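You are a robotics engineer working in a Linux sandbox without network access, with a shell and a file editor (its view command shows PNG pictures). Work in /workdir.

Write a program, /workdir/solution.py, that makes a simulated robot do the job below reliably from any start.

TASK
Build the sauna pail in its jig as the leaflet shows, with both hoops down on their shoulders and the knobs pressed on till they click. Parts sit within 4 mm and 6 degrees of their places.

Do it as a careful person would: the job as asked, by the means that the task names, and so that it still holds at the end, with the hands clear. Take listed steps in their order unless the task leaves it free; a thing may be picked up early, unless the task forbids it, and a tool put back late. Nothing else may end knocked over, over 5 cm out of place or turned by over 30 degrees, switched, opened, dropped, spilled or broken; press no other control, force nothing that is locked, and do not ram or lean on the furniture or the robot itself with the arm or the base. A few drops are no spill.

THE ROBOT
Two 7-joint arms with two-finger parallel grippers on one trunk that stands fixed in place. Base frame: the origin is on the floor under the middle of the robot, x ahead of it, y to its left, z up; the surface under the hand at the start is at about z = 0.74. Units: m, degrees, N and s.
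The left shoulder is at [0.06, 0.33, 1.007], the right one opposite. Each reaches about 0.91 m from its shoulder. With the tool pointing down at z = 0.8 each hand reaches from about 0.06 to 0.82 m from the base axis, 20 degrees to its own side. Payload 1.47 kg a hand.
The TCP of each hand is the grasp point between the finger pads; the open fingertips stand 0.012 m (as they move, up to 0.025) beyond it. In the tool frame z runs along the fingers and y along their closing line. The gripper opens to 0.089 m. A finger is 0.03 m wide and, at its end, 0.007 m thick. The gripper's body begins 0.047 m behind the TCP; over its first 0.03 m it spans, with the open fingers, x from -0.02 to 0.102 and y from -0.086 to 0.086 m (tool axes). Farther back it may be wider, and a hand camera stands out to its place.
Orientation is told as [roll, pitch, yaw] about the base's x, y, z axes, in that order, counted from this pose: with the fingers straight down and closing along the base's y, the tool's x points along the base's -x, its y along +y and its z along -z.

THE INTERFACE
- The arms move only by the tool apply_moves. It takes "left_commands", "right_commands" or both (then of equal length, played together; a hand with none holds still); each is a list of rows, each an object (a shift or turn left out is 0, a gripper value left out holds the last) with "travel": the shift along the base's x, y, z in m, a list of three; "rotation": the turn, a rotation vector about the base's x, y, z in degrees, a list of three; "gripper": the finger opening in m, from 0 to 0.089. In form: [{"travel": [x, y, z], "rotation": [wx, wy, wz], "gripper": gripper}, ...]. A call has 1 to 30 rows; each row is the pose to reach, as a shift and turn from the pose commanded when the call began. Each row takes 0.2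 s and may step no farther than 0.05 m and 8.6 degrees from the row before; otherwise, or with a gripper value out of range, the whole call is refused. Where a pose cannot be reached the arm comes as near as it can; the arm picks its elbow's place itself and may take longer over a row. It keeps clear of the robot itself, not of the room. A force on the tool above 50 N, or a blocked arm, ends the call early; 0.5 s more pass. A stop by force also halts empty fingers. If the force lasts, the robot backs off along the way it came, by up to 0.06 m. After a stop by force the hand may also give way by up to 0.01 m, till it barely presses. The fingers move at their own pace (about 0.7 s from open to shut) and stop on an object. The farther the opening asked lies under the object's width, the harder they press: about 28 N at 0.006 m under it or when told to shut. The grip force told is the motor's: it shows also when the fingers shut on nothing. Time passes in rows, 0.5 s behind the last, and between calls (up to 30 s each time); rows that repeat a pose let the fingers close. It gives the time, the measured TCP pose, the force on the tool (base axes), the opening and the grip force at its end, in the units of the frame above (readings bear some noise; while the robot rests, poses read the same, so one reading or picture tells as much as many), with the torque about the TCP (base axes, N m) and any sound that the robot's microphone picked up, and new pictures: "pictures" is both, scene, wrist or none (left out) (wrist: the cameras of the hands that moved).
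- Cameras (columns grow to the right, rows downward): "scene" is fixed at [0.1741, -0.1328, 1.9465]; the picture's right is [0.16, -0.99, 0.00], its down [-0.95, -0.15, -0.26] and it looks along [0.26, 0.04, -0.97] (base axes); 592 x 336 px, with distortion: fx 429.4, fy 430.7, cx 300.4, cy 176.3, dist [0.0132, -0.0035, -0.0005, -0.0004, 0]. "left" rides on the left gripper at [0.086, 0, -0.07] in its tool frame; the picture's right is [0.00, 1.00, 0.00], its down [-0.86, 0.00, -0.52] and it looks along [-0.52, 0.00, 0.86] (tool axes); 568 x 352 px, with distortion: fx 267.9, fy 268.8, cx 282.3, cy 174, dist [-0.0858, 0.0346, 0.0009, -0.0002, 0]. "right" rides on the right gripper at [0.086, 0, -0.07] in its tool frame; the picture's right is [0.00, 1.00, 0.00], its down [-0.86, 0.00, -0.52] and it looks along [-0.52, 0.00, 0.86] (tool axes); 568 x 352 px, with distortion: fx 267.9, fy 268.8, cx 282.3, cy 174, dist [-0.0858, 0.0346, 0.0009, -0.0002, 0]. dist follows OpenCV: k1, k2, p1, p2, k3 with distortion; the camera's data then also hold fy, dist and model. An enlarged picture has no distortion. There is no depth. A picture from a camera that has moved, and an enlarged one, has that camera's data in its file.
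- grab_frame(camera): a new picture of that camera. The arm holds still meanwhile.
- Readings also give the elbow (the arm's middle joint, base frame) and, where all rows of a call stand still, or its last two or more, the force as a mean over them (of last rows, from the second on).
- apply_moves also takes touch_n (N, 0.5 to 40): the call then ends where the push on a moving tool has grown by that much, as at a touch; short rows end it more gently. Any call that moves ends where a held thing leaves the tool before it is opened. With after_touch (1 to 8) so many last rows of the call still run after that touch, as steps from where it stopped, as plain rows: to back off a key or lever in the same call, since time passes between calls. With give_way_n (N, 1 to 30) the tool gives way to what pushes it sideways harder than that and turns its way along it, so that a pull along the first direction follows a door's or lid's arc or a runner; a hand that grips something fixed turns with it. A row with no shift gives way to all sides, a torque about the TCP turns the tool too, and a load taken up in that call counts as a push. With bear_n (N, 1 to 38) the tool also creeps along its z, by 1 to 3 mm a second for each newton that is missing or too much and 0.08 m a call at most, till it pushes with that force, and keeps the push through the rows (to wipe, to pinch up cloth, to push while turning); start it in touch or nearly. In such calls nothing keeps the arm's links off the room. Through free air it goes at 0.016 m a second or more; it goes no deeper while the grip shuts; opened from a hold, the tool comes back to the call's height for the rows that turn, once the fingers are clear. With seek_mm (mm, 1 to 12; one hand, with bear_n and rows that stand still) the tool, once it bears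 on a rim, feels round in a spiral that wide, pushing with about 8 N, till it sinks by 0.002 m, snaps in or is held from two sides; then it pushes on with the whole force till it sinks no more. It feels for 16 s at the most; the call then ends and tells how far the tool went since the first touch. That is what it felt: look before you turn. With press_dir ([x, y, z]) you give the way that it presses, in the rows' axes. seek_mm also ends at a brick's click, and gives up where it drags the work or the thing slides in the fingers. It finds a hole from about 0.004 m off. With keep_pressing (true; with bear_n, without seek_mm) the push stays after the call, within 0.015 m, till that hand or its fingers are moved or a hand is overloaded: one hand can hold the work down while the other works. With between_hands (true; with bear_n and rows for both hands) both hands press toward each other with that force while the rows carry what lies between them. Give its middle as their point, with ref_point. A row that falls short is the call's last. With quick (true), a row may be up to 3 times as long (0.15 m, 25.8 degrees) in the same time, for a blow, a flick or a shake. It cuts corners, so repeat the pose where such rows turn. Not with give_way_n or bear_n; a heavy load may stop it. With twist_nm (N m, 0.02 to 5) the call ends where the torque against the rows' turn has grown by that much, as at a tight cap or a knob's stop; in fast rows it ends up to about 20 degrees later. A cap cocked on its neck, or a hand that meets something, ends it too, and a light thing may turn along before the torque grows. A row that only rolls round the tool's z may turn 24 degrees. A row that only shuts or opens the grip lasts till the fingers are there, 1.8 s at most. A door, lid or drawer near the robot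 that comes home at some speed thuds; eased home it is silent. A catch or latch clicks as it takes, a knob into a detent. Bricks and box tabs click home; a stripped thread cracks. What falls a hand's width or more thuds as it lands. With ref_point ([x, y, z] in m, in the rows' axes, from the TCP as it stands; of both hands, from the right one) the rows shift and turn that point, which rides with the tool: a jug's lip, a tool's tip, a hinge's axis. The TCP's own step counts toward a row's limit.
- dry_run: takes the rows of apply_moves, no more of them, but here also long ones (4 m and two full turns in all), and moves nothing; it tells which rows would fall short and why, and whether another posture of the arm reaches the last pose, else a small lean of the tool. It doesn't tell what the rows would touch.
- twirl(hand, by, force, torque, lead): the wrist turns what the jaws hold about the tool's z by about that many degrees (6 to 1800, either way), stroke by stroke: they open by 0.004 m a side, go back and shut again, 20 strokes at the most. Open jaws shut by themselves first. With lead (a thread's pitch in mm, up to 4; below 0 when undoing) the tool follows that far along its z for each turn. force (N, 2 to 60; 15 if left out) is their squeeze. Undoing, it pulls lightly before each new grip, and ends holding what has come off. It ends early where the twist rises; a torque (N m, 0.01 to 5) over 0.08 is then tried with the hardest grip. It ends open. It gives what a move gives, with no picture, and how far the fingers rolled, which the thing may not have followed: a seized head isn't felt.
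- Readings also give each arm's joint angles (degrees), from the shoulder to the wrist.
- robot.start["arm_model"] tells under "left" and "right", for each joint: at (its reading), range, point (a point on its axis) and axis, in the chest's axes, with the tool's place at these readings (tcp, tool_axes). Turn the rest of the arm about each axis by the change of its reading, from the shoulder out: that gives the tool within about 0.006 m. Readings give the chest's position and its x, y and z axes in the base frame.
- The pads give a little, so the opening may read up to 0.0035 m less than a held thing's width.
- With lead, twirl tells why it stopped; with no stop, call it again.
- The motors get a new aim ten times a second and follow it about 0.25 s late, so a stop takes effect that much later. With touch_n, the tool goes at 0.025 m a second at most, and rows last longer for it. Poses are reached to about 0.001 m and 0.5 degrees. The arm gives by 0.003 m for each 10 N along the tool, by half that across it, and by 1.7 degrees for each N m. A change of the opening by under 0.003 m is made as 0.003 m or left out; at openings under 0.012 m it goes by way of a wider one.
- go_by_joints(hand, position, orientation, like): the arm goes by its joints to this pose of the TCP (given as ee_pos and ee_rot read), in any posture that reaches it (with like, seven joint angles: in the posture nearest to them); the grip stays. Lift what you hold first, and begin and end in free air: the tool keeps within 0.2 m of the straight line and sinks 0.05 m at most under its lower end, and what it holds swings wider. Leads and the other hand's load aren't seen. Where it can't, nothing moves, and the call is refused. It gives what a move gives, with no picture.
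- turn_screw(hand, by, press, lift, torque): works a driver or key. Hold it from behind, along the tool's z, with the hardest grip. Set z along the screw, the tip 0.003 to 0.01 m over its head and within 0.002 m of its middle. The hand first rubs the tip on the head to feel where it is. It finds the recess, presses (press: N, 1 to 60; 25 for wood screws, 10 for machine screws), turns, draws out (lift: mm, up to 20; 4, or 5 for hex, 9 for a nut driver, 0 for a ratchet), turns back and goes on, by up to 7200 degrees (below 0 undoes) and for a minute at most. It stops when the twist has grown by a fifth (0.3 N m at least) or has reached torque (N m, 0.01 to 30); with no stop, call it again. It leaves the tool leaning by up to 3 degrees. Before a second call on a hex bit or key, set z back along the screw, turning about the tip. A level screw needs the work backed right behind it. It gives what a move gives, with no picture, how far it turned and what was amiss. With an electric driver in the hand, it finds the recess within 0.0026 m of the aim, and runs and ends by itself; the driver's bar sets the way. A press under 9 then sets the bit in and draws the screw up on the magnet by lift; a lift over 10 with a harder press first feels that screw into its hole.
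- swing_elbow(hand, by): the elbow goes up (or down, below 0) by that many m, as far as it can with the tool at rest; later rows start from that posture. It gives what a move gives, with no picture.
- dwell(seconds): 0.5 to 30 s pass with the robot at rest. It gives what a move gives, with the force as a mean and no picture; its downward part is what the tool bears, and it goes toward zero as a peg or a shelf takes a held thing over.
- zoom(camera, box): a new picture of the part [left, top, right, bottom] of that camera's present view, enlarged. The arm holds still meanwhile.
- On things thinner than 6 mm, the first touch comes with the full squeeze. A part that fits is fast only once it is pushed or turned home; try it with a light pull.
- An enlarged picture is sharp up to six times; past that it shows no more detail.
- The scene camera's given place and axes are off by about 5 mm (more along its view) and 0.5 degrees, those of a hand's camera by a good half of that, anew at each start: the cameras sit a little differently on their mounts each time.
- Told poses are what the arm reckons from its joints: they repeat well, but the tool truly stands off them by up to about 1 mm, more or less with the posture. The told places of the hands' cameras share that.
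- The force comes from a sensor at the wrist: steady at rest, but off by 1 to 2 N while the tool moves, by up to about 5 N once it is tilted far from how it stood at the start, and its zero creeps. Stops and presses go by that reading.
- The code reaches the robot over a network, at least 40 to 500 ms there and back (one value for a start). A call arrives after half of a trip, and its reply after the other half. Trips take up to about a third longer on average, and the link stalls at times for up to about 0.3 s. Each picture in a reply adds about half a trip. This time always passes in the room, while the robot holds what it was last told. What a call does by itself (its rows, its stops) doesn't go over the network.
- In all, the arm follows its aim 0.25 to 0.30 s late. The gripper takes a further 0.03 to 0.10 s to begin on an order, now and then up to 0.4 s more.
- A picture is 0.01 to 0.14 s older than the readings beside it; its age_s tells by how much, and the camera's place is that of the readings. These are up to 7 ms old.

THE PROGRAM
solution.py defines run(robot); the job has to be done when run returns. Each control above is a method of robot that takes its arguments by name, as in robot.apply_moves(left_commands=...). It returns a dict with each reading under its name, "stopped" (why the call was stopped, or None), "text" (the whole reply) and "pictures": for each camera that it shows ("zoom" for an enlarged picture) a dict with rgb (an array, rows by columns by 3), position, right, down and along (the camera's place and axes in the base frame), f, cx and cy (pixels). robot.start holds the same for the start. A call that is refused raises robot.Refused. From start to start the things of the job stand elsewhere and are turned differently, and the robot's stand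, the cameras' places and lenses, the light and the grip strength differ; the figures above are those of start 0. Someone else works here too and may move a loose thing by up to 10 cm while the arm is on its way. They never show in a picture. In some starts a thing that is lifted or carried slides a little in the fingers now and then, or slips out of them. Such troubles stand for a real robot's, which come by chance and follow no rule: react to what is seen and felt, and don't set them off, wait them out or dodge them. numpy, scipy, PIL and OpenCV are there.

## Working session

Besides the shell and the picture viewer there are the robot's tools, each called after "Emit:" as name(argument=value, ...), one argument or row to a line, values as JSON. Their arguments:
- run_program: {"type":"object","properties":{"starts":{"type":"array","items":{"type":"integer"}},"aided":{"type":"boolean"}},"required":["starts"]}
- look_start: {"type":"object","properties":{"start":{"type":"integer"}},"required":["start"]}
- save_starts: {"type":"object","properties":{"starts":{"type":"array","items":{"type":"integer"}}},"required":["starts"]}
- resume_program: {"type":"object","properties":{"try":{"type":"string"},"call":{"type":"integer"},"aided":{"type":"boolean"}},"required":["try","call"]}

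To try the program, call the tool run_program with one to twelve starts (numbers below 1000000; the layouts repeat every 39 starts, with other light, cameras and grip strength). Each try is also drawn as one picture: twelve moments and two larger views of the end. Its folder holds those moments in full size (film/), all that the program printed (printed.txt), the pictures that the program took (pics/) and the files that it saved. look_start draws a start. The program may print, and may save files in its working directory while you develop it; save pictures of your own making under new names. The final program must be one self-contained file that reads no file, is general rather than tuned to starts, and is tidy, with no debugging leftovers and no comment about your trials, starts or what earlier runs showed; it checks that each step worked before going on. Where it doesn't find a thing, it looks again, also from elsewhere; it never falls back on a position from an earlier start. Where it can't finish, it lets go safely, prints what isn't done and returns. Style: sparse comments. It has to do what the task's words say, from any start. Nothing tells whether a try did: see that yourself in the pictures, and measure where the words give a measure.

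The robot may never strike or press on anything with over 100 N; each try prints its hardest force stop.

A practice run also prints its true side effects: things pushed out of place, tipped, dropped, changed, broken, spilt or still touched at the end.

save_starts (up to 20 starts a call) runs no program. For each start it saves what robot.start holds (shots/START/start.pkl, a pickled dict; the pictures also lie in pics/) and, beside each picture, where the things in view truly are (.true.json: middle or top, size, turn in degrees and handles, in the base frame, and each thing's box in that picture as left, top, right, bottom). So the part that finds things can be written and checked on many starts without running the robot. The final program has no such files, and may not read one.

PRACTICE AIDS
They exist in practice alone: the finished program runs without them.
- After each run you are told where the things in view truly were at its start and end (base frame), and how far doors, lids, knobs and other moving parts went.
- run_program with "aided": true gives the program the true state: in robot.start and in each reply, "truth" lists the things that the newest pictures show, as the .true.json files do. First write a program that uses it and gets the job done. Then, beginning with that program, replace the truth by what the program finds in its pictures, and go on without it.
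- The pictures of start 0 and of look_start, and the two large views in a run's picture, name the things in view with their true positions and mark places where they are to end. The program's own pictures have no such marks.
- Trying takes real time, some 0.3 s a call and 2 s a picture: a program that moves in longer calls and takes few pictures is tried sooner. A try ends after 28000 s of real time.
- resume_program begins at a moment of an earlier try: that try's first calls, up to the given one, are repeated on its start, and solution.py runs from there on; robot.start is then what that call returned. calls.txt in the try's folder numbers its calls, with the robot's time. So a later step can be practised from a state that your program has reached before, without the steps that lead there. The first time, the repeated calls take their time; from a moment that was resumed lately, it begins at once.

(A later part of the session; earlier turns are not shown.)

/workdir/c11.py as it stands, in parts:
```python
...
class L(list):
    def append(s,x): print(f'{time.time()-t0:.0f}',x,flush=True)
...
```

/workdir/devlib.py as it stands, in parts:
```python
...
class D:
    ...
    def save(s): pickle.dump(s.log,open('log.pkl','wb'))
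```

Emit:
run_program(
  starts=[351,352,353,356,361,362,363],
)

```text
start 351: the program ran to its end; ended at 1390 s after 785 calls; force stops 0; side effects: none; picture: runs/053_start351/film.png
truly, at the start (base frame, m): tall brown stave middle [0.476, -0.493, 0.839], turned 58.0 degrees; short pale stave middle [0.68, -0.079, 0.802], turned -25.0 degrees; short pale stave middle [0.357, -0.452, 0.802], turned 122.0 degrees; short pale stave middle [0.462, -0.21, 0.802], turned -79.0 degrees; short pale stave middle [0.417, -0.315, 0.802], turned -9.0 degrees; short pale stave middle [0.342, -0.19, 0.802], turned -174.0 degrees; short pale stave middle [0.35, -0.336, 0.802], turned 171.0 degrees; tall brown stave middle [0.378, 0.203, 0.839], turned -157.0 degrees; short pale stave middle [0.696, 0.096, 0.802], turned -33.0 degrees; short pale stave middle [0.447, 0.032, 0.802], turned -160.0 degrees; short pale stave middle [0.384, 0.007, 0.802], turned -48.0 degrees; short pale stave middle [0.507, 0.2, 0.757], turned -125.0 degrees; short pale stave middle [0.413, -0.161, 0.802], turned -41.0 degrees; short pale stave middle [0.597, 0.032, 0.802], turned 43.0 degrees; wide copper hoop middle [0.589, 0.319, 0.748], turned 30.0 degrees; narrow copper hoop middle [0.713, -0.446, 0.748], turned -4.0 degrees
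truly, at the end (base frame, m): tall brown stave middle [0.531, -0.156, 0.849], turned -90.0 degrees; short pale stave middle [0.471, -0.128, 0.812], turned -141.0 degrees; short pale stave middle [0.588, -0.032, 0.812], turned 39.0 degrees; short pale stave middle [0.471, -0.032, 0.812], turned 141.0 degrees; short pale stave middle [0.603, -0.095, 0.812], turned -12.0 degrees; short pale stave middle [0.562, -0.011, 0.813], turned 65.0 degrees; short pale stave middle [0.563, -0.148, 0.812], turned -64.0 degrees; tall brown stave middle [0.53, -0.004, 0.849], turned 90.0 degrees; short pale stave middle [0.497, -0.012, 0.812], turned 115.0 degrees; short pale stave middle [0.498, -0.149, 0.812], turned -115.0 degrees; short pale stave middle [0.589, -0.127, 0.812], turned -38.0 degrees; short pale stave middle [0.456, -0.096, 0.812], turned -167.0 degrees; short pale stave middle [0.602, -0.062, 0.812], turned 14.0 degrees; short pale stave middle [0.456, -0.062, 0.812], turned 166.0 degrees; wide copper hoop middle [0.53, -0.08, 0.788], turned -143.0 degrees; narrow copper hoop middle [0.53, -0.08, 0.854], turned -114.0 degrees
[]
The pail is built.
clock 1389.6 cpu 57 MB 518

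start 352: the program ran to its end; ended at 1923 s after 999 calls; force stops 0; side effects: none; picture: runs/053_start352/film.png
truly, at the start (base frame, m): tall brown stave middle [0.43, -0.235, 0.839], turned -112.0 degrees; short pale stave middle [0.3, -0.377, 0.802], turned -128.0 degrees; short pale stave middle [0.653, -0.173, 0.802], turned 172.0 degrees; short pale stave middle [0.658, -0.076, 0.802], turned -3.0 degrees; short pale stave middle [0.588, -0.028, 0.802], turned -42.0 degrees; short pale stave middle [0.357, -0.464, 0.802], turned 88.0 degrees; short pale stave middle [0.432, -0.476, 0.802], turned -44.0 degrees; tall brown stave middle [0.5, -0.089, 0.784], turned 67.0 degrees; short pale stave middle [0.57, -0.047, 0.757], turned 24.0 degrees; short pale stave middle [0.663, 0.086, 0.802], turned -95.0 degrees; short pale stave middle [0.382, -0.02, 0.802], turned 154.0 degrees; short pale stave middle [0.377, 0.253, 0.802], turned -136.0 degrees; short pale stave middle [0.299, 0.124, 0.802], turned -146.0 degrees; short pale stave middle [0.301, -0.181, 0.802], turned -174.0 degrees; wide copper hoop middle [0.594, 0.254, 0.748], turned -14.0 degrees; narrow copper hoop middle [0.591, -0.466, 0.748], turned -105.0 degrees
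truly, at the end (base frame, m): tall brown stave middle [0.48, -0.054, 0.85], turned 90.0 degrees; short pale stave middle [0.539, -0.082, 0.812], turned 39.0 degrees; short pale stave middle [0.448, -0.061, 0.812], turned 116.0 degrees; short pale stave middle [0.422, -0.177, 0.812], turned -141.0 degrees; short pale stave middle [0.407, -0.112, 0.812], turned 168.0 degrees; short pale stave middle [0.539, -0.177, 0.812], turned -38.0 degrees; short pale stave middle [0.448, -0.198, 0.812], turned -115.0 degrees; tall brown stave middle [0.481, -0.205, 0.849], turned -90.0 degrees; short pale stave middle [0.407, -0.147, 0.812], turned -167.0 degrees; short pale stave middle [0.422, -0.082, 0.812], turned 142.0 degrees; short pale stave middle [0.554, -0.146, 0.812], turned -12.0 degrees; short pale stave middle [0.554, -0.112, 0.812], turned 13.0 degrees; short pale stave middle [0.513, -0.198, 0.812], turned -64.0 degrees; short pale stave middle [0.513, -0.061, 0.813], turned 65.0 degrees; wide copper hoop middle [0.481, -0.129, 0.788], turned 156.0 degrees; narrow copper hoop middle [0.481, -0.129, 0.854], turned -132.0 degrees
[('stopped in row 5 (right hand): the held thing', 1), ('something has turned up.', 1)]
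The pail is built.
clock 1923.2 cpu 126 MB 522

start 353: the program ran to its end; ended at 1426 s after 808 calls; force stops 0; side effects: none; picture: runs/053_start353/film.png
truly, at the start (base frame, m): tall brown stave middle [0.33, -0.184, 0.839], turned 176.0 degrees; short pale stave middle [0.644, -0.032, 0.802], turned 18.0 degrees; short pale stave middle [0.361, -0.411, 0.802], turned -118.0 degrees; short pale stave middle [0.561, -0.009, 0.802], turned 91.0 degrees; short pale stave middle [0.659, -0.317, 0.802], turned -173.0 degrees; short pale stave middle [0.371, -0.252, 0.802], turned -105.0 degrees; short pale stave middle [0.317, -0.357, 0.802], turned 172.0 degrees; tall brown stave middle [0.341, -0.08, 0.839], turned -155.0 degrees; short pale stave middle [0.443, 0.188, 0.756], turned 91.0 degrees; short pale stave middle [0.647, 0.107, 0.802], turned 39.0 degrees; short pale stave middle [0.553, -0.238, 0.802], turned -136.0 degrees; short pale stave middle [0.303, 0.228, 0.802], turned 106.0 degrees; short pale stave middle [0.611, -0.13, 0.802], turned 169.0 degrees; short pale stave middle [0.334, -0.01, 0.802], turned -29.0 degrees; wide copper hoop middle [0.564, 0.286, 0.748], turned 55.0 degrees; narrow copper hoop middle [0.572, -0.481, 0.748], turned 177.0 degrees
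truly, at the end (base frame, m): tall brown stave middle [0.48, -0.056, 0.85], turned 90.0 degrees; short pale stave middle [0.448, -0.199, 0.812], turned -116.0 degrees; short pale stave middle [0.539, -0.177, 0.812], turned -39.0 degrees; short pale stave middle [0.421, -0.178, 0.812], turned -141.0 degrees; short pale stave middle [0.421, -0.082, 0.812], turned 142.0 degrees; short pale stave middle [0.554, -0.113, 0.812], turned 13.0 degrees; short pale stave middle [0.513, -0.198, 0.812], turned -65.0 degrees; tall brown stave middle [0.48, -0.206, 0.849], turned -90.0 degrees; short pale stave middle [0.406, -0.147, 0.812], turned -167.0 degrees; short pale stave middle [0.407, -0.112, 0.812], turned 167.0 degrees; short pale stave middle [0.447, -0.061, 0.812], turned 115.0 degrees; short pale stave middle [0.513, -0.062, 0.813], turned 64.0 degrees; short pale stave middle [0.554, -0.146, 0.812], turned -13.0 degrees; short pale stave middle [0.539, -0.083, 0.812], turned 39.0 degrees; wide copper hoop middle [0.479, -0.13, 0.788], turned -79.0 degrees; narrow copper hoop middle [0.48, -0.13, 0.854], turned -105.0 degrees
[]
The pail is built.
clock 1426.0 cpu 55 MB 519

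start 356: the program ran to its end; ended at 1312 s after 786 calls; force stops 0; side effects: none; picture: runs/053_start356/film.png
truly, at the start (base frame, m): tall brown stave middle [0.54, -0.016, 0.839], turned 85.0 degrees; short pale stave middle [0.547, -0.203, 0.802], turned -168.0 degrees; short pale stave middle [0.495, -0.275, 0.777], turned -130.0 degrees; short pale stave middle [0.602, -0.387, 0.802], turned -92.0 degrees; short pale stave middle [0.262, -0.456, 0.802], turned -151.0 degrees; short pale stave middle [0.366, -0.201, 0.802], turned 133.0 degrees; short pale stave middle [0.344, -0.382, 0.802], turned 2.0 degrees; tall brown stave middle [0.285, 0.166, 0.839], turned -93.0 degrees; short pale stave middle [0.24, 0.171, 0.802], turned 3.0 degrees; short pale stave middle [0.262, -0.125, 0.802], turned 75.0 degrees; short pale stave middle [0.271, -0.019, 0.802], turned 166.0 degrees; short pale stave middle [0.574, -0.107, 0.802], turned 5.0 degrees; short pale stave middle [0.524, 0.032, 0.802], turned 138.0 degrees; short pale stave middle [0.437, 0.177, 0.802], turned -107.0 degrees; wide copper hoop middle [0.41, 0.323, 0.748], turned 85.0 degrees; narrow copper hoop middle [0.47, -0.415, 0.748], turned -90.0 degrees
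truly, at the end (base frame, m): tall brown stave middle [0.431, -0.156, 0.849], turned -90.0 degrees; short pale stave middle [0.503, -0.097, 0.812], turned -12.0 degrees; short pale stave middle [0.356, -0.098, 0.812], turned -167.0 degrees; short pale stave middle [0.396, -0.012, 0.813], turned 116.0 degrees; short pale stave middle [0.464, -0.148, 0.812], turned -64.0 degrees; short pale stave middle [0.356, -0.063, 0.812], turned 167.0 degrees; short pale stave middle [0.399, -0.149, 0.812], turned -115.0 degrees; tall brown stave middle [0.429, -0.005, 0.849], turned 91.0 degrees; short pale stave middle [0.462, -0.012, 0.812], turned 65.0 degrees; short pale stave middle [0.49, -0.127, 0.812], turned -38.0 degrees; short pale stave middle [0.488, -0.033, 0.812], turned 39.0 degrees; short pale stave middle [0.373, -0.129, 0.812], turned -141.0 degrees; short pale stave middle [0.504, -0.063, 0.812], turned 14.0 degrees; short pale stave middle [0.371, -0.033, 0.812], turned 142.0 degrees; wide copper hoop middle [0.43, -0.08, 0.788], turned -168.0 degrees; narrow copper hoop middle [0.43, -0.08, 0.854], turned -116.0 degrees
[]
The pail is built.
clock 1311.7 cpu 62 MB 519

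start 361: the program ran to its end; ended at 1752 s after 1014 calls; force stops 0; side effects: none; picture: runs/053_start361/film.png
truly, at the start (base frame, m): tall brown stave middle [0.462, -0.281, 0.772], turned 166.0 degrees; short pale stave middle [0.306, -0.394, 0.802], turned -73.0 degrees; short pale stave middle [0.412, -0.332, 0.802], turned 17.0 degrees; short pale stave middle [0.64, -0.181, 0.802], turned -111.0 degrees; short pale stave middle [0.332, -0.498, 0.802], turned 13.0 degrees; short pale stave middle [0.28, -0.02, 0.802], turned 50.0 degrees; short pale stave middle [0.419, -0.447, 0.802], turned 27.0 degrees; tall brown stave middle [0.346, 0.151, 0.839], turned 169.0 degrees; short pale stave middle [0.633, -0.081, 0.802], turned -26.0 degrees; short pale stave middle [0.296, 0.302, 0.802], turned 96.0 degrees; short pale stave middle [0.621, 0.018, 0.802], turned -46.0 degrees; short pale stave middle [0.29, -0.127, 0.802], turned -146.0 degrees; short pale stave middle [0.53, 0.05, 0.802], turned 94.0 degrees; short pale stave middle [0.576, 0.015, 0.802], turned -177.0 degrees; wide copper hoop middle [0.521, 0.321, 0.748], turned 70.0 degrees; narrow copper hoop middle [0.569, -0.452, 0.748], turned -6.0 degrees
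truly, at the end (base frame, m): tall brown stave middle [0.479, -0.155, 0.849], turned -90.0 degrees; short pale stave middle [0.554, -0.064, 0.812], turned 12.0 degrees; short pale stave middle [0.446, -0.148, 0.812], turned -116.0 degrees; short pale stave middle [0.447, -0.012, 0.812], turned 114.0 degrees; short pale stave middle [0.539, -0.128, 0.812], turned -39.0 degrees; short pale stave middle [0.514, -0.012, 0.813], turned 63.0 degrees; short pale stave middle [0.42, -0.126, 0.812], turned -142.0 degrees; tall brown stave middle [0.481, -0.005, 0.849], turned 88.0 degrees; short pale stave middle [0.406, -0.063, 0.812], turned 167.0 degrees; short pale stave middle [0.54, -0.034, 0.812], turned 38.0 degrees; short pale stave middle [0.406, -0.096, 0.812], turned -168.0 degrees; short pale stave middle [0.513, -0.148, 0.812], turned -64.0 degrees; short pale stave middle [0.421, -0.033, 0.812], turned 141.0 degrees; short pale stave middle [0.554, -0.097, 0.812], turned -13.0 degrees; wide copper hoop middle [0.48, -0.08, 0.788], turned 128.0 degrees; narrow copper hoop middle [0.48, -0.08, 0.854], turned 100.0 degrees
[('the tall stave slipped out.', 1), ('something has turned up.', 1)]
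The pail is built.
clock 1752.1 cpu 125 MB 519

start 362: the program ran to its end; ended at 1413 s after 770 calls; force stops 0; side effects: none; picture: runs/053_start362/film.png
truly, at the start (base frame, m): tall brown stave middle [0.449, -0.269, 0.839], turned -137.0 degrees; short pale stave middle [0.711, -0.113, 0.802], turned 116.0 degrees; short pale stave middle [0.353, -0.36, 0.802], turned 134.0 degrees; short pale stave middle [0.641, -0.104, 0.802], turned -17.0 degrees; short pale stave middle [0.414, 0.054, 0.802], turned -128.0 degrees; short pale stave middle [0.36, -0.046, 0.802], turned -134.0 degrees; short pale stave middle [0.565, -0.163, 0.802], turned 70.0 degrees; tall brown stave middle [0.35, 0.071, 0.839], turned -129.0 degrees; short pale stave middle [0.57, 0.14, 0.777], turned -92.0 degrees; short pale stave middle [0.458, 0.187, 0.802], turned -79.0 degrees; short pale stave middle [0.656, 0.073, 0.802], turned -96.0 degrees; short pale stave middle [0.708, 0.031, 0.802], turned -64.0 degrees; short pale stave middle [0.565, 0.315, 0.802], turned -159.0 degrees; short pale stave middle [0.42, -0.146, 0.802], turned 83.0 degrees; wide copper hoop middle [0.72, 0.316, 0.748], turned -14.0 degrees; narrow copper hoop middle [0.679, -0.388, 0.748], turned -74.0 degrees
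truly, at the end (base frame, m): tall brown stave middle [0.53, -0.106, 0.85], turned -89.0 degrees; short pale stave middle [0.603, -0.047, 0.812], turned -13.0 degrees; short pale stave middle [0.563, 0.038, 0.813], turned 64.0 degrees; short pale stave middle [0.496, -0.098, 0.812], turned -116.0 degrees; short pale stave middle [0.589, 0.016, 0.812], turned 38.0 degrees; short pale stave middle [0.562, -0.098, 0.812], turned -65.0 degrees; short pale stave middle [0.471, 0.017, 0.812], turned 141.0 degrees; tall brown stave middle [0.53, 0.045, 0.85], turned 90.0 degrees; short pale stave middle [0.456, -0.047, 0.812], turned -167.0 degrees; short pale stave middle [0.496, 0.038, 0.812], turned 116.0 degrees; short pale stave middle [0.603, -0.014, 0.812], turned 12.0 degrees; short pale stave middle [0.47, -0.077, 0.812], turned -142.0 degrees; short pale stave middle [0.456, -0.013, 0.812], turned 167.0 degrees; short pale stave middle [0.589, -0.077, 0.812], turned -39.0 degrees; wide copper hoop middle [0.529, -0.03, 0.788], turned -137.0 degrees; narrow copper hoop middle [0.53, -0.03, 0.854], turned 6.0 degrees
[]
The pail is built.
clock 1413.2 cpu 55 MB 518

start 363: the program ran to its end; ended at 1487 s after 896 calls; force stops 0; side effects: none; picture: runs/053_start363/film.png
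truly, at the start (base frame, m): tall brown stave middle [0.359, -0.366, 0.839], turned 16.0 degrees; short pale stave middle [0.34, -0.557, 0.802], turned -162.0 degrees; short pale stave middle [0.543, -0.066, 0.802], turned 155.0 degrees; short pale stave middle [0.327, -0.243, 0.802], turned 73.0 degrees; short pale stave middle [0.253, -0.168, 0.802], turned -49.0 degrees; short pale stave middle [0.613, -0.353, 0.802], turned 30.0 degrees; short pale stave middle [0.484, -0.355, 0.802], turned -81.0 degrees; tall brown stave middle [0.283, 0.177, 0.839], turned -165.0 degrees; short pale stave middle [0.617, -0.127, 0.802], turned 110.0 degrees; short pale stave middle [0.581, -0.167, 0.802], turned 84.0 degrees; short pale stave middle [0.25, -0.095, 0.802], turned -28.0 degrees; short pale stave middle [0.589, -0.011, 0.802], turned -70.0 degrees; short pale stave middle [0.298, -0.053, 0.749], turned -87.0 degrees; short pale stave middle [0.529, -0.006, 0.765], turned -93.0 degrees; wide copper hoop middle [0.543, 0.257, 0.748], turned -95.0 degrees; narrow copper hoop middle [0.544, -0.548, 0.748], turned 94.0 degrees
truly, at the end (base frame, m): tall brown stave middle [0.431, -0.206, 0.849], turned -89.0 degrees; short pale stave middle [0.398, -0.2, 0.812], turned -115.0 degrees; short pale stave middle [0.489, -0.177, 0.812], turned -38.0 degrees; short pale stave middle [0.463, -0.062, 0.812], turned 64.0 degrees; short pale stave middle [0.489, -0.082, 0.812], turned 38.0 degrees; short pale stave middle [0.398, -0.061, 0.812], turned 115.0 degrees; short pale stave middle [0.503, -0.112, 0.812], turned 13.0 degrees; tall brown stave middle [0.431, -0.055, 0.849], turned 90.0 degrees; short pale stave middle [0.372, -0.082, 0.812], turned 141.0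 degrees; short pale stave middle [0.503, -0.147, 0.812], turned -13.0 degrees; short pale stave middle [0.464, -0.199, 0.812], turned -64.0 degrees; short pale stave middle [0.372, -0.179, 0.812], turned -140.0 degrees; short pale stave middle [0.357, -0.149, 0.812], turned -167.0 degrees; short pale stave middle [0.356, -0.114, 0.812], turned 167.0 degrees; wide copper hoop middle [0.43, -0.13, 0.788], turned 85.0 degrees; narrow copper hoop middle [0.43, -0.13, 0.854], turned 148.0 degrees
[('stopped in row 1 (left hand): the held thing ', 1)]
The pail is built.
clock 1487.3 cpu 75 MB 518
```

```bash
cd /workdir && cat fin.sh && sh fin.sh && wc -l solution.py && grep -n "DEV\|open(\|pickle\|truth" solution.py | head; python -c "import ast;ast.parse(open('solution.py').read());print('ok')"; ls runs | tail -8
```

```text
cd /workdir; cat src/*.py | grep -v '# DEV' > solution.py; python -c "import solution"
2431 solution.py
ok
052_start349
053_start351
053_start352
053_start353
053_start356
053_start361
053_start362
053_start363
```

Emit:
run_program(
  starts=[364,365,366,367,368,369],
)

```text
start 364: the program ran to its end; ended at 1471 s after 835 calls; force stops 0; side effects: none; picture: runs/054_start364/film.png
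truly, at the start (base frame, m): tall brown stave middle [0.518, -0.492, 0.839], turned -167.0 degrees; short pale stave middle [0.449, -0.335, 0.802], turned -57.0 degrees; short pale stave middle [0.69, 0.001, 0.802], turned -12.0 degrees; short pale stave middle [0.381, -0.421, 0.802], turned 55.0 degrees; short pale stave middle [0.449, -0.42, 0.802], turned 144.0 degrees; short pale stave middle [0.572, -0.164, 0.779], turned -93.0 degrees; short pale stave middle [0.472, -0.535, 0.802], turned 162.0 degrees; tall brown stave middle [0.747, -0.035, 0.839], turned 40.0 degrees; short pale stave middle [0.435, -0.049, 0.802], turned 160.0 degrees; short pale stave middle [0.5, 0.254, 0.802], turned -8.0 degrees; short pale stave middle [0.428, 0.027, 0.802], turned -141.0 degrees; short pale stave middle [0.75, 0.047, 0.802], turned 4.0 degrees; short pale stave middle [0.421, -0.177, 0.802], turned -109.0 degrees; short pale stave middle [0.496, 0.019, 0.802], turned 98.0 degrees; wide copper hoop middle [0.74, 0.298, 0.748], turned 100.0 degrees; narrow copper hoop middle [0.731, -0.453, 0.748], turned 176.0 degrees
truly, at the end (base frame, m): tall brown stave middle [0.58, -0.005, 0.849], turned 90.0 degrees; short pale stave middle [0.654, -0.096, 0.812], turned -13.0 degrees; short pale stave middle [0.507, -0.063, 0.812], turned 167.0 degrees; short pale stave middle [0.613, -0.012, 0.812], turned 65.0 degrees; short pale stave middle [0.654, -0.062, 0.812], turned 13.0 degrees; short pale stave middle [0.521, -0.128, 0.812], turned -141.0 degrees; short pale stave middle [0.548, -0.012, 0.812], turned 116.0 degrees; tall brown stave middle [0.581, -0.155, 0.849], turned -90.0 degrees; short pale stave middle [0.64, -0.126, 0.812], turned -38.0 degrees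; short pale stave middle [0.548, -0.149, 0.812], turned -115.0 degrees; short pale stave middle [0.639, -0.033, 0.812], turned 39.0 degrees; short pale stave middle [0.507, -0.097, 0.812], turned -167.0 degrees; short pale stave middle [0.614, -0.148, 0.812], turned -63.0 degrees; short pale stave middle [0.521, -0.033, 0.812], turned 139.0 degrees; wide copper hoop middle [0.58, -0.079, 0.788], turned 68.0 degrees; narrow copper hoop middle [0.58, -0.08, 0.854], turned -91.0 degrees
The pail is built.

start 365: the program ran to its end; ended at 1384 s after 869 calls; force stops 0; side effects: none; picture: runs/054_start365/film.png
truly, at the start (base frame, m): tall brown stave middle [0.605, -0.276, 0.839], turned -110.0 degrees; short pale stave middle [0.588, -0.167, 0.802], turned -120.0 degrees; short pale stave middle [0.58, 0.072, 0.802], turned -167.0 degrees; short pale stave middle [0.511, -0.267, 0.802], turned 81.0 degrees; short pale stave middle [0.234, -0.107, 0.802], turned 119.0 degrees; short pale stave middle [0.296, -0.139, 0.802], turned 165.0 degrees; short pale stave middle [0.287, -0.497, 0.802], turned -106.0 degrees; tall brown stave middle [0.612, 0.185, 0.839], turned 23.0 degrees; short pale stave middle [0.48, -0.144, 0.802], turned -86.0 degrees; short pale stave middle [0.494, 0.198, 0.802], turned -52.0 degrees; short pale stave middle [0.278, -0.022, 0.802], turned 56.0 degrees; short pale stave middle [0.258, 0.217, 0.802], turned -158.0 degrees; short pale stave middle [0.261, 0.303, 0.802], turned -106.0 degrees; short pale stave middle [0.31, 0.093, 0.802], turned -37.0 degrees; wide copper hoop middle [0.437, 0.339, 0.748], turned 88.0 degrees; narrow copper hoop middle [0.479, -0.447, 0.748], turned 56.0 degrees
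truly, at the end (base frame, m): tall brown stave middle [0.431, 0.045, 0.849], turned 90.0 degrees; short pale stave middle [0.372, -0.077, 0.812], turned -141.0 degrees; short pale stave middle [0.372, 0.018, 0.812], turned 141.0 degrees; short pale stave middle [0.399, -0.098, 0.813], turned -115.0 degrees; short pale stave middle [0.463, 0.038, 0.812], turned 64.0 degrees; short pale stave middle [0.489, -0.078, 0.813], turned -38.0 degrees; short pale stave middle [0.503, -0.013, 0.812], turned 13.0 degrees; tall brown stave middle [0.431, -0.105, 0.85], turned -90.0 degrees; short pale stave middle [0.357, -0.012, 0.812], turned 166.0 degrees; short pale stave middle [0.356, -0.045, 0.812], turned -168.0 degrees; short pale stave middle [0.489, 0.018, 0.813], turned 39.0 degrees; short pale stave middle [0.464, -0.099, 0.813], turned -64.0 degrees; short pale stave middle [0.398, 0.038, 0.812], turned 116.0 degrees; short pale stave middle [0.504, -0.047, 0.812], turned -13.0 degrees; wide copper hoop middle [0.43, -0.03, 0.789], turned 129.0 degrees; narrow copper hoop middle [0.431, -0.03, 0.854], turned 160.0 degrees
Looking again: stopped in row 6 (left hand): the held thing left the tool; the commanded pose is now the measured one.
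The pail is built.

start 366: the program ran to its end; ended at 1336 s after 781 calls; force stops 0; side effects: none; picture: runs/054_start366/film.png
truly, at the start (base frame, m): tall brown stave middle [0.623, -0.364, 0.839], turned -12.0 degrees; short pale stave middle [0.541, -0.313, 0.802], turned 105.0 degrees; short pale stave middle [0.339, -0.298, 0.802], turned -61.0 degrees; short pale stave middle [0.24, -0.278, 0.802], turned -133.0 degrees; short pale stave middle [0.46, -0.309, 0.802], turned 88.0 degrees; short pale stave middle [0.23, -0.174, 0.802], turned 13.0 degrees; short pale stave middle [0.306, -0.421, 0.802], turned 138.0 degrees; tall brown stave middle [0.355, 0.187, 0.839], turned -13.0 degrees; short pale stave middle [0.564, -0.042, 0.802], turned -113.0 degrees; short pale stave middle [0.383, -0.063, 0.802], turned -102.0 degrees; short pale stave middle [0.32, 0.099, 0.802], turned -15.0 degrees; short pale stave middle [0.585, -0.259, 0.802], turned -57.0 degrees; short pale stave middle [0.276, -0.143, 0.802], turned 152.0 degrees; short pale stave middle [0.574, -0.106, 0.802], turned -176.0 degrees; wide copper hoop middle [0.509, 0.175, 0.748], turned -49.0 degrees; narrow copper hoop middle [0.661, -0.503, 0.748], turned 98.0 degrees
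truly, at the end (base frame, m): tall brown stave middle [0.431, -0.104, 0.849], turned 89.0 degrees; short pale stave middle [0.372, -0.131, 0.812], turned 140.0 degrees; short pale stave middle [0.356, -0.194, 0.812], turned -169.0 degrees; short pale stave middle [0.398, -0.111, 0.812], turned 115.0 degrees; short pale stave middle [0.504, -0.198, 0.812], turned -13.0 degrees; short pale stave middle [0.463, -0.248, 0.812], turned -64.0 degrees; short pale stave middle [0.489, -0.227, 0.812], turned -38.0 degrees; tall brown stave middle [0.431, -0.255, 0.849], turned -90.0 degrees; short pale stave middle [0.357, -0.161, 0.812], turned 166.0 degrees; short pale stave middle [0.371, -0.228, 0.812], turned -142.0 degrees; short pale stave middle [0.489, -0.133, 0.812], turned 38.0 degrees; short pale stave middle [0.398, -0.248, 0.812], turned -116.0 degrees; short pale stave middle [0.464, -0.112, 0.813], turned 63.0 degrees; short pale stave middle [0.504, -0.164, 0.812], turned 12.0 degrees; wide copper hoop middle [0.43, -0.18, 0.788], turned 125.0 degrees; narrow copper hoop middle [0.43, -0.18, 0.854], turned 159.0 degrees
The pail is built.

start 367: the program ran to its end; ended at 2303 s after 1343 calls; force stops 0; side effects: none; picture: runs/054_start367/film.png
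truly, at the start (base frame, m): tall brown stave middle [0.765, -0.093, 0.745], turned 74.0 degrees; short pale stave middle [0.571, -0.107, 0.802], turned -111.0 degrees; short pale stave middle [0.483, -0.073, 0.802], turned 84.0 degrees; short pale stave middle [0.646, -0.093, 0.802], turned 80.0 degrees; short pale stave middle [0.388, -0.317, 0.802], turned 108.0 degrees; short pale stave middle [0.386, -0.162, 0.802], turned -103.0 degrees; short pale stave middle [0.367, 0.112, 0.749], turned -75.0 degrees; tall brown stave middle [0.429, 0.244, 0.839], turned 81.0 degrees; short pale stave middle [0.416, 0.408, 0.802], turned 157.0 degrees; short pale stave middle [0.386, 0.026, 0.749], turned -5.0 degrees; short pale stave middle [0.733, -0.106, 0.749], turned 114.0 degrees; short pale stave middle [0.747, 0.089, 0.802], turned 41.0 degrees; short pale stave middle [0.532, 0.496, 0.749], turned -127.0 degrees; short pale stave middle [0.497, 0.133, 0.802], turned -11.0 degrees; wide copper hoop middle [0.617, 0.366, 0.748], turned 91.0 degrees; narrow copper hoop middle [0.708, -0.307, 0.748], turned 80.0 degrees
truly, at the end (base frame, m): tall brown stave middle [0.58, -0.056, 0.849], turned -89.0 degrees; short pale stave middle [0.547, -0.049, 0.812], turned -115.0 degrees; short pale stave middle [0.638, -0.028, 0.812], turned -38.0 degrees; short pale stave middle [0.653, 0.002, 0.812], turned -13.0 degrees; short pale stave middle [0.612, -0.049, 0.812], turned -64.0 degrees; short pale stave middle [0.612, 0.088, 0.813], turned 65.0 degrees; short pale stave middle [0.52, -0.027, 0.812], turned -142.0 degrees; tall brown stave middle [0.579, 0.095, 0.849], turned 90.0 degrees; short pale stave middle [0.638, 0.068, 0.813], turned 39.0 degrees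; short pale stave middle [0.521, 0.068, 0.812], turned 140.0 degrees; short pale stave middle [0.506, 0.004, 0.812], turned -167.0 degrees; short pale stave middle [0.547, 0.088, 0.812], turned 115.0 degrees; short pale stave middle [0.507, 0.038, 0.812], turned 167.0 degrees; short pale stave middle [0.653, 0.038, 0.812], turned 13.0 degrees; wide copper hoop middle [0.579, 0.02, 0.788], turned -135.0 degrees; narrow copper hoop middle [0.579, 0.02, 0.854], turned 77.0 degrees
Looking again: a knob is gone.
Looking again: the tall stave slipped out.
Looking again: stopped (left hand): the held thing left the tool; the commanded pose is now the measured one.
The pail is built.

start 368: the program ran to its end; ended at 1754 s after 937 calls; force stops 0; side effects: none; picture: runs/054_start368/film.png
truly, at the start (base frame, m): tall brown stave middle [0.599, -0.272, 0.839], turned 18.0 degrees; short pale stave middle [0.76, 0.116, 0.802], turned 31.0 degrees; short pale stave middle [0.474, 0.016, 0.802], turned 4.0 degrees; short pale stave middle [0.631, 0.078, 0.802], turned 21.0 degrees; short pale stave middle [0.479, -0.088, 0.802], turned -159.0 degrees; short pale stave middle [0.649, -0.133, 0.802], turned 151.0 degrees; short pale stave middle [0.699, -0.053, 0.802], turned -98.0 degrees; tall brown stave middle [0.748, 0.202, 0.839], turned -18.0 degrees; short pale stave middle [0.503, 0.348, 0.802], turned -25.0 degrees; short pale stave middle [0.429, 0.29, 0.802], turned -101.0 degrees; short pale stave middle [0.397, 0.083, 0.802], turned 177.0 degrees; short pale stave middle [0.411, 0.023, 0.802], turned -142.0 degrees; short pale stave middle [0.682, 0.064, 0.802], turned -25.0 degrees; short pale stave middle [0.52, 0.243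, 0.746], turned 126.0 degrees; wide copper hoop middle [0.635, 0.326, 0.748], turned -90.0 degrees; narrow copper hoop middle [0.617, -0.481, 0.748], turned -172.0 degrees
truly, at the end (base frame, m): tall brown stave middle [0.58, 0.045, 0.85], turned 91.0 degrees; short pale stave middle [0.521, 0.017, 0.812], turned 141.0 degrees; short pale stave middle [0.64, -0.077, 0.812], turned -38.0 degrees; short pale stave middle [0.522, -0.078, 0.812], turned -141.0 degrees; short pale stave middle [0.654, -0.012, 0.812], turned 13.0 degrees; short pale stave middle [0.506, -0.013, 0.812], turned 167.0 degrees; short pale stave middle [0.654, -0.047, 0.812], turned -12.0 degrees; tall brown stave middle [0.581, -0.106, 0.85], turned -90.0 degrees; short pale stave middle [0.547, 0.038, 0.812], turned 115.0 degrees; short pale stave middle [0.639, 0.018, 0.812], turned 39.0 degrees; short pale stave middle [0.613, 0.038, 0.813], turned 65.0 degrees; short pale stave middle [0.614, -0.098, 0.812], turned -64.0 degrees; short pale stave middle [0.549, -0.1, 0.812], turned -115.0 degrees; short pale stave middle [0.507, -0.047, 0.812], turned -167.0 degrees; wide copper hoop middle [0.58, -0.03, 0.788], turned 117.0 degrees; narrow copper hoop middle [0.58, -0.03, 0.854], turned 168.0 degrees
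Looking again: the fingers missed a part.
The pail is built.

start 369: the program ran to its end; ended at 1639 s after 988 calls; force stops 0; side effects: none; picture: runs/054_start369/film.png
truly, at the start (base frame, m): tall brown stave middle [0.627, -0.046, 0.756], turned 177.0 degrees; short pale stave middle [0.618, -0.238, 0.802], turned 57.0 degrees; short pale stave middle [0.545, 0.075, 0.802], turned 107.0 degrees; short pale stave middle [0.672, -0.009, 0.802], turned -4.0 degrees; short pale stave middle [0.347, -0.403, 0.802], turned 46.0 degrees; short pale stave middle [0.44, -0.476, 0.802], turned 109.0 degrees; short pale stave middle [0.33, -0.052, 0.802], turned -142.0 degrees; tall brown stave middle [0.602, -0.103, 0.839], turned 161.0 degrees; short pale stave middle [0.62, 0.12, 0.749], turned 95.0 degrees; short pale stave middle [0.294, 0.082, 0.802], turned -158.0 degrees; short pale stave middle [0.681, -0.123, 0.749], turned 105.0 degrees; short pale stave middle [0.44, 0.257, 0.802], turned -164.0 degrees; short pale stave middle [0.306, 0.309, 0.802], turned 70.0 degrees; short pale stave middle [0.365, 0.067, 0.802], turned 18.0 degrees; wide copper hoop middle [0.664, 0.357, 0.748], turned 69.0 degrees; narrow copper hoop middle [0.604, -0.393, 0.748], turned -85.0 degrees
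truly, at the end (base frame, m): tall brown stave middle [0.481, -0.104, 0.85], turned -89.0 degrees; short pale stave middle [0.422, -0.078, 0.812], turned -141.0 degrees; short pale stave middle [0.422, 0.019, 0.812], turned 141.0 degrees; short pale stave middle [0.407, -0.011, 0.812], turned 166.0 degrees; short pale stave middle [0.54, -0.077, 0.812], turned -38.0 degrees; short pale stave middle [0.554, -0.045, 0.812], turned -13.0 degrees; short pale stave middle [0.513, -0.098, 0.812], turned -64.0 degrees; tall brown stave middle [0.481, 0.046, 0.849], turned 90.0 degrees; short pale stave middle [0.405, -0.045, 0.812], turned -168.0 degrees; short pale stave middle [0.513, 0.039, 0.812], turned 64.0 degrees; short pale stave middle [0.448, 0.039, 0.812], turned 115.0 degrees; short pale stave middle [0.448, -0.098, 0.812], turned -115.0 degrees; short pale stave middle [0.539, 0.018, 0.812], turned 39.0 degrees; short pale stave middle [0.554, -0.012, 0.812], turned 13.0 degrees; wide copper hoop middle [0.48, -0.029, 0.789], turned 133.0 degrees; narrow copper hoop middle [0.48, -0.029, 0.854], turned -23.0 degrees
Looking again: stopped in row 9 (right hand): the held thing left the tool; the commanded pose is now the measured one.
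The pail is built.
```

```bash
cd /workdir && ls runs/054_start364 runs/054_start364/film && python -c "
from PIL import Image
import glob
for f in sorted(glob.glob('runs/054_start364/film/*')): print(f, Image.open(f).size)
print(Image.open('runs/054_start364/film.png').size)"
```

```text
runs/054_start364:
calls.txt
film
film.png
pics
printed.txt
solution.py

runs/054_start364/film:
00_0s.png
01_43s.png
02_97s.png
03_141s.png
04_231s.png
05_354s.png
06_489s.png
07_750s.png
08_877s.png
09_1033s.png
10_1275s.png
11_1471s.png
runs/054_start364/film/00_0s.png (640, 400)
runs/054_start364/film/01_43s.png (640, 400)
runs/054_start364/film/02_97s.png (640, 400)
runs/054_start364/film/03_141s.png (640, 400)
runs/054_start364/film/04_231s.png (640, 400)
runs/054_start364/film/05_354s.png (640, 400)
runs/054_start364/film/06_489s.png (640, 400)
runs/054_start364/film/07_750s.png (640, 400)
runs/054_start364/film/08_877s.png (640, 400)
runs/054_start364/film/09_1033s.png (640, 400)
runs/054_start364/film/10_1275s.png (640, 400)
runs/054_start364/film/11_1471s.png (640, 400)
(1280, 1000)
```

View /workdir/runs/054_start367/film.png

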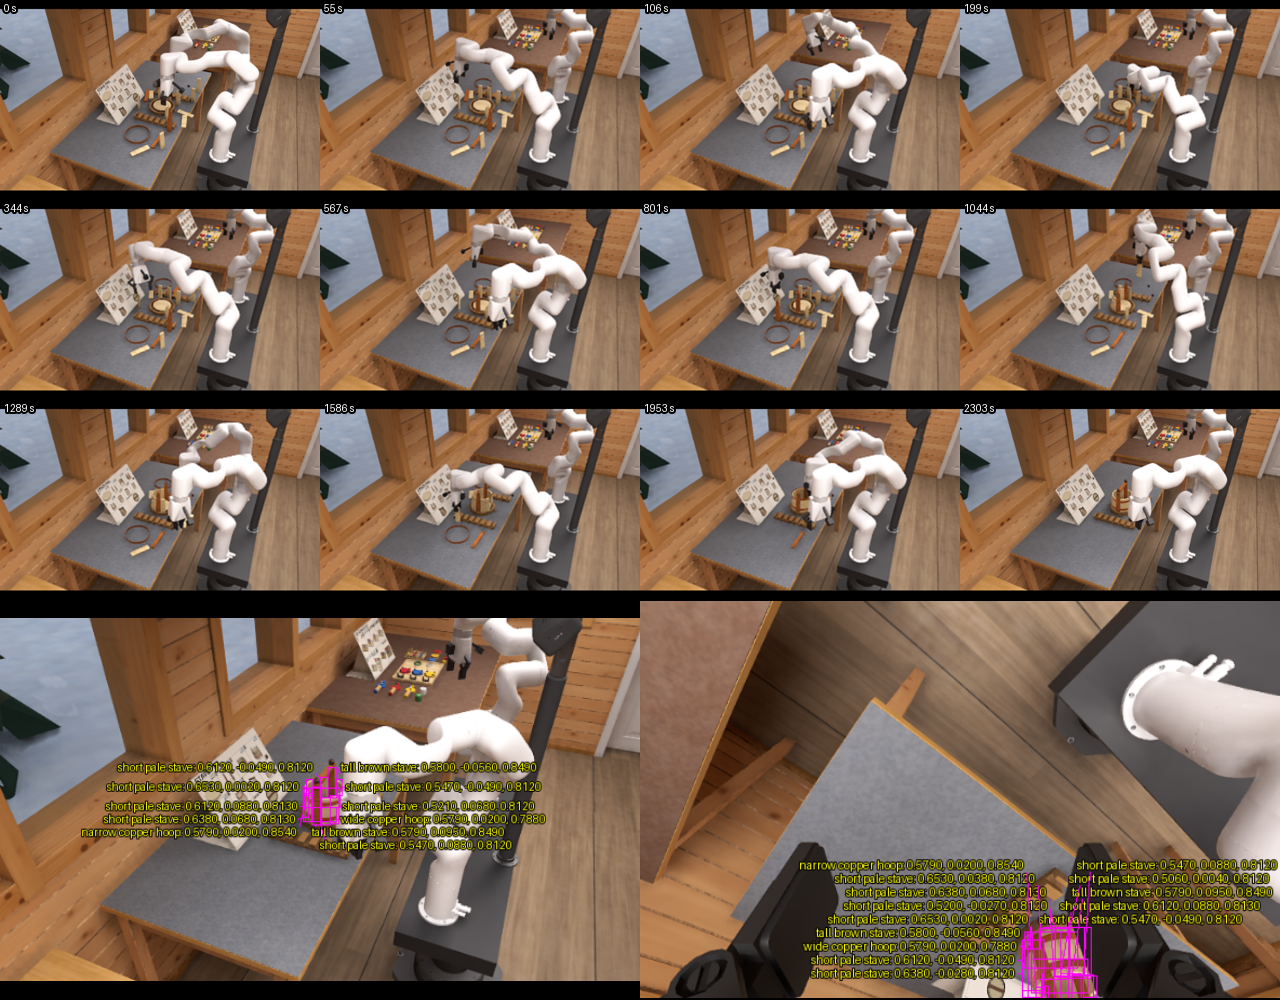

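```bash
cd /workdir && for s in 364 365 366 367 368 369; do echo "== $s"; grep -i -c "click" runs/054_start$s/calls.txt; grep -i "click\|thud\|crack" runs/054_start$s/calls.txt | cut -c1-220 | tail -6; ls runs/054_start$s/pics/*.png | tail -3; done; tail -5 runs/054_start364/calls.txt | cut -c1-250; grep -n "click" solution.py
```

```text
== 364
0
runs/054_start364/pics/887_zoom.png
runs/054_start364/pics/890_zoom.png
runs/054_start364/pics/893_zoom.png
== 365
0
runs/054_start365/pics/922_zoom.png
runs/054_start365/pics/925_zoom.png
runs/054_start365/pics/928_zoom.png
== 366
0
runs/054_start366/pics/833_zoom.png
runs/054_start366/pics/836_zoom.png
runs/054_start366/pics/839_zoom.png
== 367
0
runs/054_start367/pics/973_right.png
runs/054_start367/pics/991_right.png
runs/054_start367/pics/994_right.png
== 368
0
runs/054_start368/pics/992_zoom.png
runs/054_start368/pics/995_zoom.png
runs/054_start368/pics/998_zoom.png
== 369
0
runs/054_start369/pics/976_right.png
runs/054_start369/pics/994_left.png
runs/054_start369/pics/997_left.png
831 1461.5 s go_by_joints
832 1462.7 s dwell
833 1462.9 s zoom
834 1467.4 s go_by_joints
835 1470.7 s go_by_joints
1176:        self.robot, self.now, self.clicks = robot, robot.start, 0
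1195:        self.clicks += any(sound in str(reply.get('heard')) for sound in ('snap', 'click'))
1243:        """Pushes down toward T till it clicks or bears this force, and eases off. Tells whether it clicked.
1247:        clicks, idle = self.clicks, self.force(hand)[2]
1254:            enough = self.clicks > clicks or self.force(hand)[2] - idle > force or self.tool(hand)[2, 3] < T[2, 3]
1260:        return self.clicks > clicks
2362:        rig, clicks = self.rig, self.rig.clicks
2364:        if rig.clicks == clicks:
2373:        knob.seated = rig.clicks > clicks
2375:            raise Mishap('a knob did not click')
```

```bash
cd /workdir && sed -n 2325,2431p solution.py; cat > ends.py <<'E'
import sys,glob,os,re
from PIL import Image,ImageDraw
runs=sorted(d for p in sys.argv[1:] for d in glob.glob(f'runs/{p}_start*'))
W=420
ims=[]
for r in runs:
    fs=sorted(glob.glob(r+'/pics/*.png'),key=lambda f:int(re.match(r'\d+',os.path.basename(f)).group()))[-3:]
    row=[]
    for f in fs:
        im=Image.open(f).convert('RGB'); im.thumbnail((W,270)); ImageDraw.Draw(im).text((4,4),r[5:]+' '+os.path.basename(f),fill=(255,255,0)); row.append(im)
    ims.append(row)
out=Image.new('RGB',(W*3,270*len(ims)))
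for i,row in enumerate(ims):
    for j,im in enumerate(row): out.paste(im,(j*W,i*270))
out.save('/tmp/ends.png')
E
python ends.py 054
```

```text
        for offset in SEARCH:
            rig.arrive(hand, self.tool_for(across(first + offset + 0.003 * UP, second + 0.012 * UP)), step=0.004)
            down = across(first + offset - 0.005 * UP, second + 0.004 * UP)
            if self.lower(hand, down, touch=2.5, step=0.001) < 0.002:
                break
        else:
            raise Mishap('the handle bar would not go on the first peg')
        for offset in SEARCH:
            drawn = second + offset + 2 * HOLE * unit(first - second - offset)
            rig.arrive(hand, self.tool_for(across(drawn - 0.006 * UP, second + offset + 0.003 * UP)), step=0.002)
            down = across(drawn - 0.012 * UP, second + offset - 0.005 * UP)
            if self.lower(hand, down, touch=3, step=0.001) < 0.002:
                break
        else:
            raise Mishap('the handle bar would not go on the second peg')
        self.lower(hand, shifted(visit.spot, -0.004 * UP), touch=8)
        self.confirm(self.release(visit, visit.spot), visit)

    def set_knob(self, place):
        """Leaves a knob loose on its peg."""
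        rig = self.rig
        visit = self.fetch('knob', [place])
        hand, height = visit.hand, 0.035
        self.carry(visit, height)
        holders = [t for t in self.scene.built if t.kind == 'bar' or t.kind == 'tall' and gap(t.T, place)[0] < 0.2]
        for attempt, offset in enumerate(SEARCH):
            if attempt % 7 == 0:
                rig.go(hand, self.tool_for(shifted(visit.spot, height * UP)), step=0.005)
                goal = self.sight(self.inspect(hand, put(place, circle(30, -10) * MM)), holders, visit.spot)
            rig.arrive(hand, self.tool_for(shifted(goal, offset + 0.014 * UP)), step=0.005)
            if self.lower(hand, shifted(goal, offset - 0.002 * UP), touch=3, step=0.001) < 0.008:
                self.confirm(self.release(visit, goal), visit)
                return self.scene.built[-1]
        raise Mishap('a knob would not go on its peg')

    def fit_knob(self, kind, place):
        """The knob would slide in the grip, so the shut fingers press on its top."""
        rig, clicks = self.rig, self.rig.clicks
        knob = self.built_at(kind, place) or self.set_knob(place)
        if rig.clicks == clicks:
            visit = self.visit_to(knob, levelled(knob.T), PRESSES[kind])
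            view = self.approach(visit)[-1].stage(self.scene.things)
            marks = [thing for thing in self.scene.built if thing.kind == 'bar' or thing is knob]
            tool = self.sight(view, marks, visit.spot) @ visit.grasp.T
            rig.grip(visit.hand, 0)
            rig.arrive(visit.hand, tool, step=0.01)
            rig.press(visit.hand, shifted(tool, -0.014 * UP), 39)
            rig.move(visit.hand, *visit.empty[0][1:])
        knob.seated = rig.clicks > clicks
        if not knob.seated:
            raise Mishap('a knob did not click')

    def take_stock(self, attempt):
        scene = self.scene
        if not scene.fixtures:
            self.park('left')
            self.find_jig()
        self.survey((0, 20, -20)[attempt % 3])
        if scene.missing():
            self.survey((-25, -20, 0)[attempt % 3], more=True)
        for kind, place in self.places():
            for thing in [t for t in scene.loose if t.kind == kind]:
                if scene.encircles(thing) if kind in HOOPS else fits(thing, place):
                    scene.loose.remove(thing)
                    scene.built.append(thing)

    def undone(self):
        """The parts that are not in the pail yet, or are off their places."""
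        if not self.scene.fixtures:
            return self.scene.missing()
        return [kind for kind, T in self.places() if not self.done(kind, T) or not fits(self.built_at(kind, T), T, 4)]

    def build(self):
        steps = {'short': self.fit_stave, 'tall': self.fit_stave, 'wide': self.fit_hoop, 'narrow': self.fit_hoop,
                 'bar': self.fit_bar, 'knob': self.fit_knob}
        best, stuck = 0, 0
        for attempt in range(25):
            try:
                self.let_go()
                self.take_stock(attempt)
                if self.leaning(0.004):
                    self.straighten()
                for kind, place in self.places():
                    if not self.done(kind, place):
                        steps[kind](kind, place)
                return self.examine()
            except (Mishap, ValueError) as mishap:      # the latter from a fit that is left with nothing to go on
                print(f'Looking again: {mishap}.')
            best, stuck = max(best, len(self.scene.built)), 0 if len(self.scene.built) > best else stuck + 1
            if stuck > 4:
                return

    def finish(self):
        self.let_go()
        for hand in HANDS:
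            with contextlib.suppress(Mishap):
                self.park(hand)
        undone = [NAMES[kind] for kind in self.undone()]
        print('Not in place: ' + ', '.join(undone) + '.' if undone else 'The pail is built.')


def run(robot):
    builder = Builder(robot)
    try:
        builder.build()
    finally:
        builder.finish()
```

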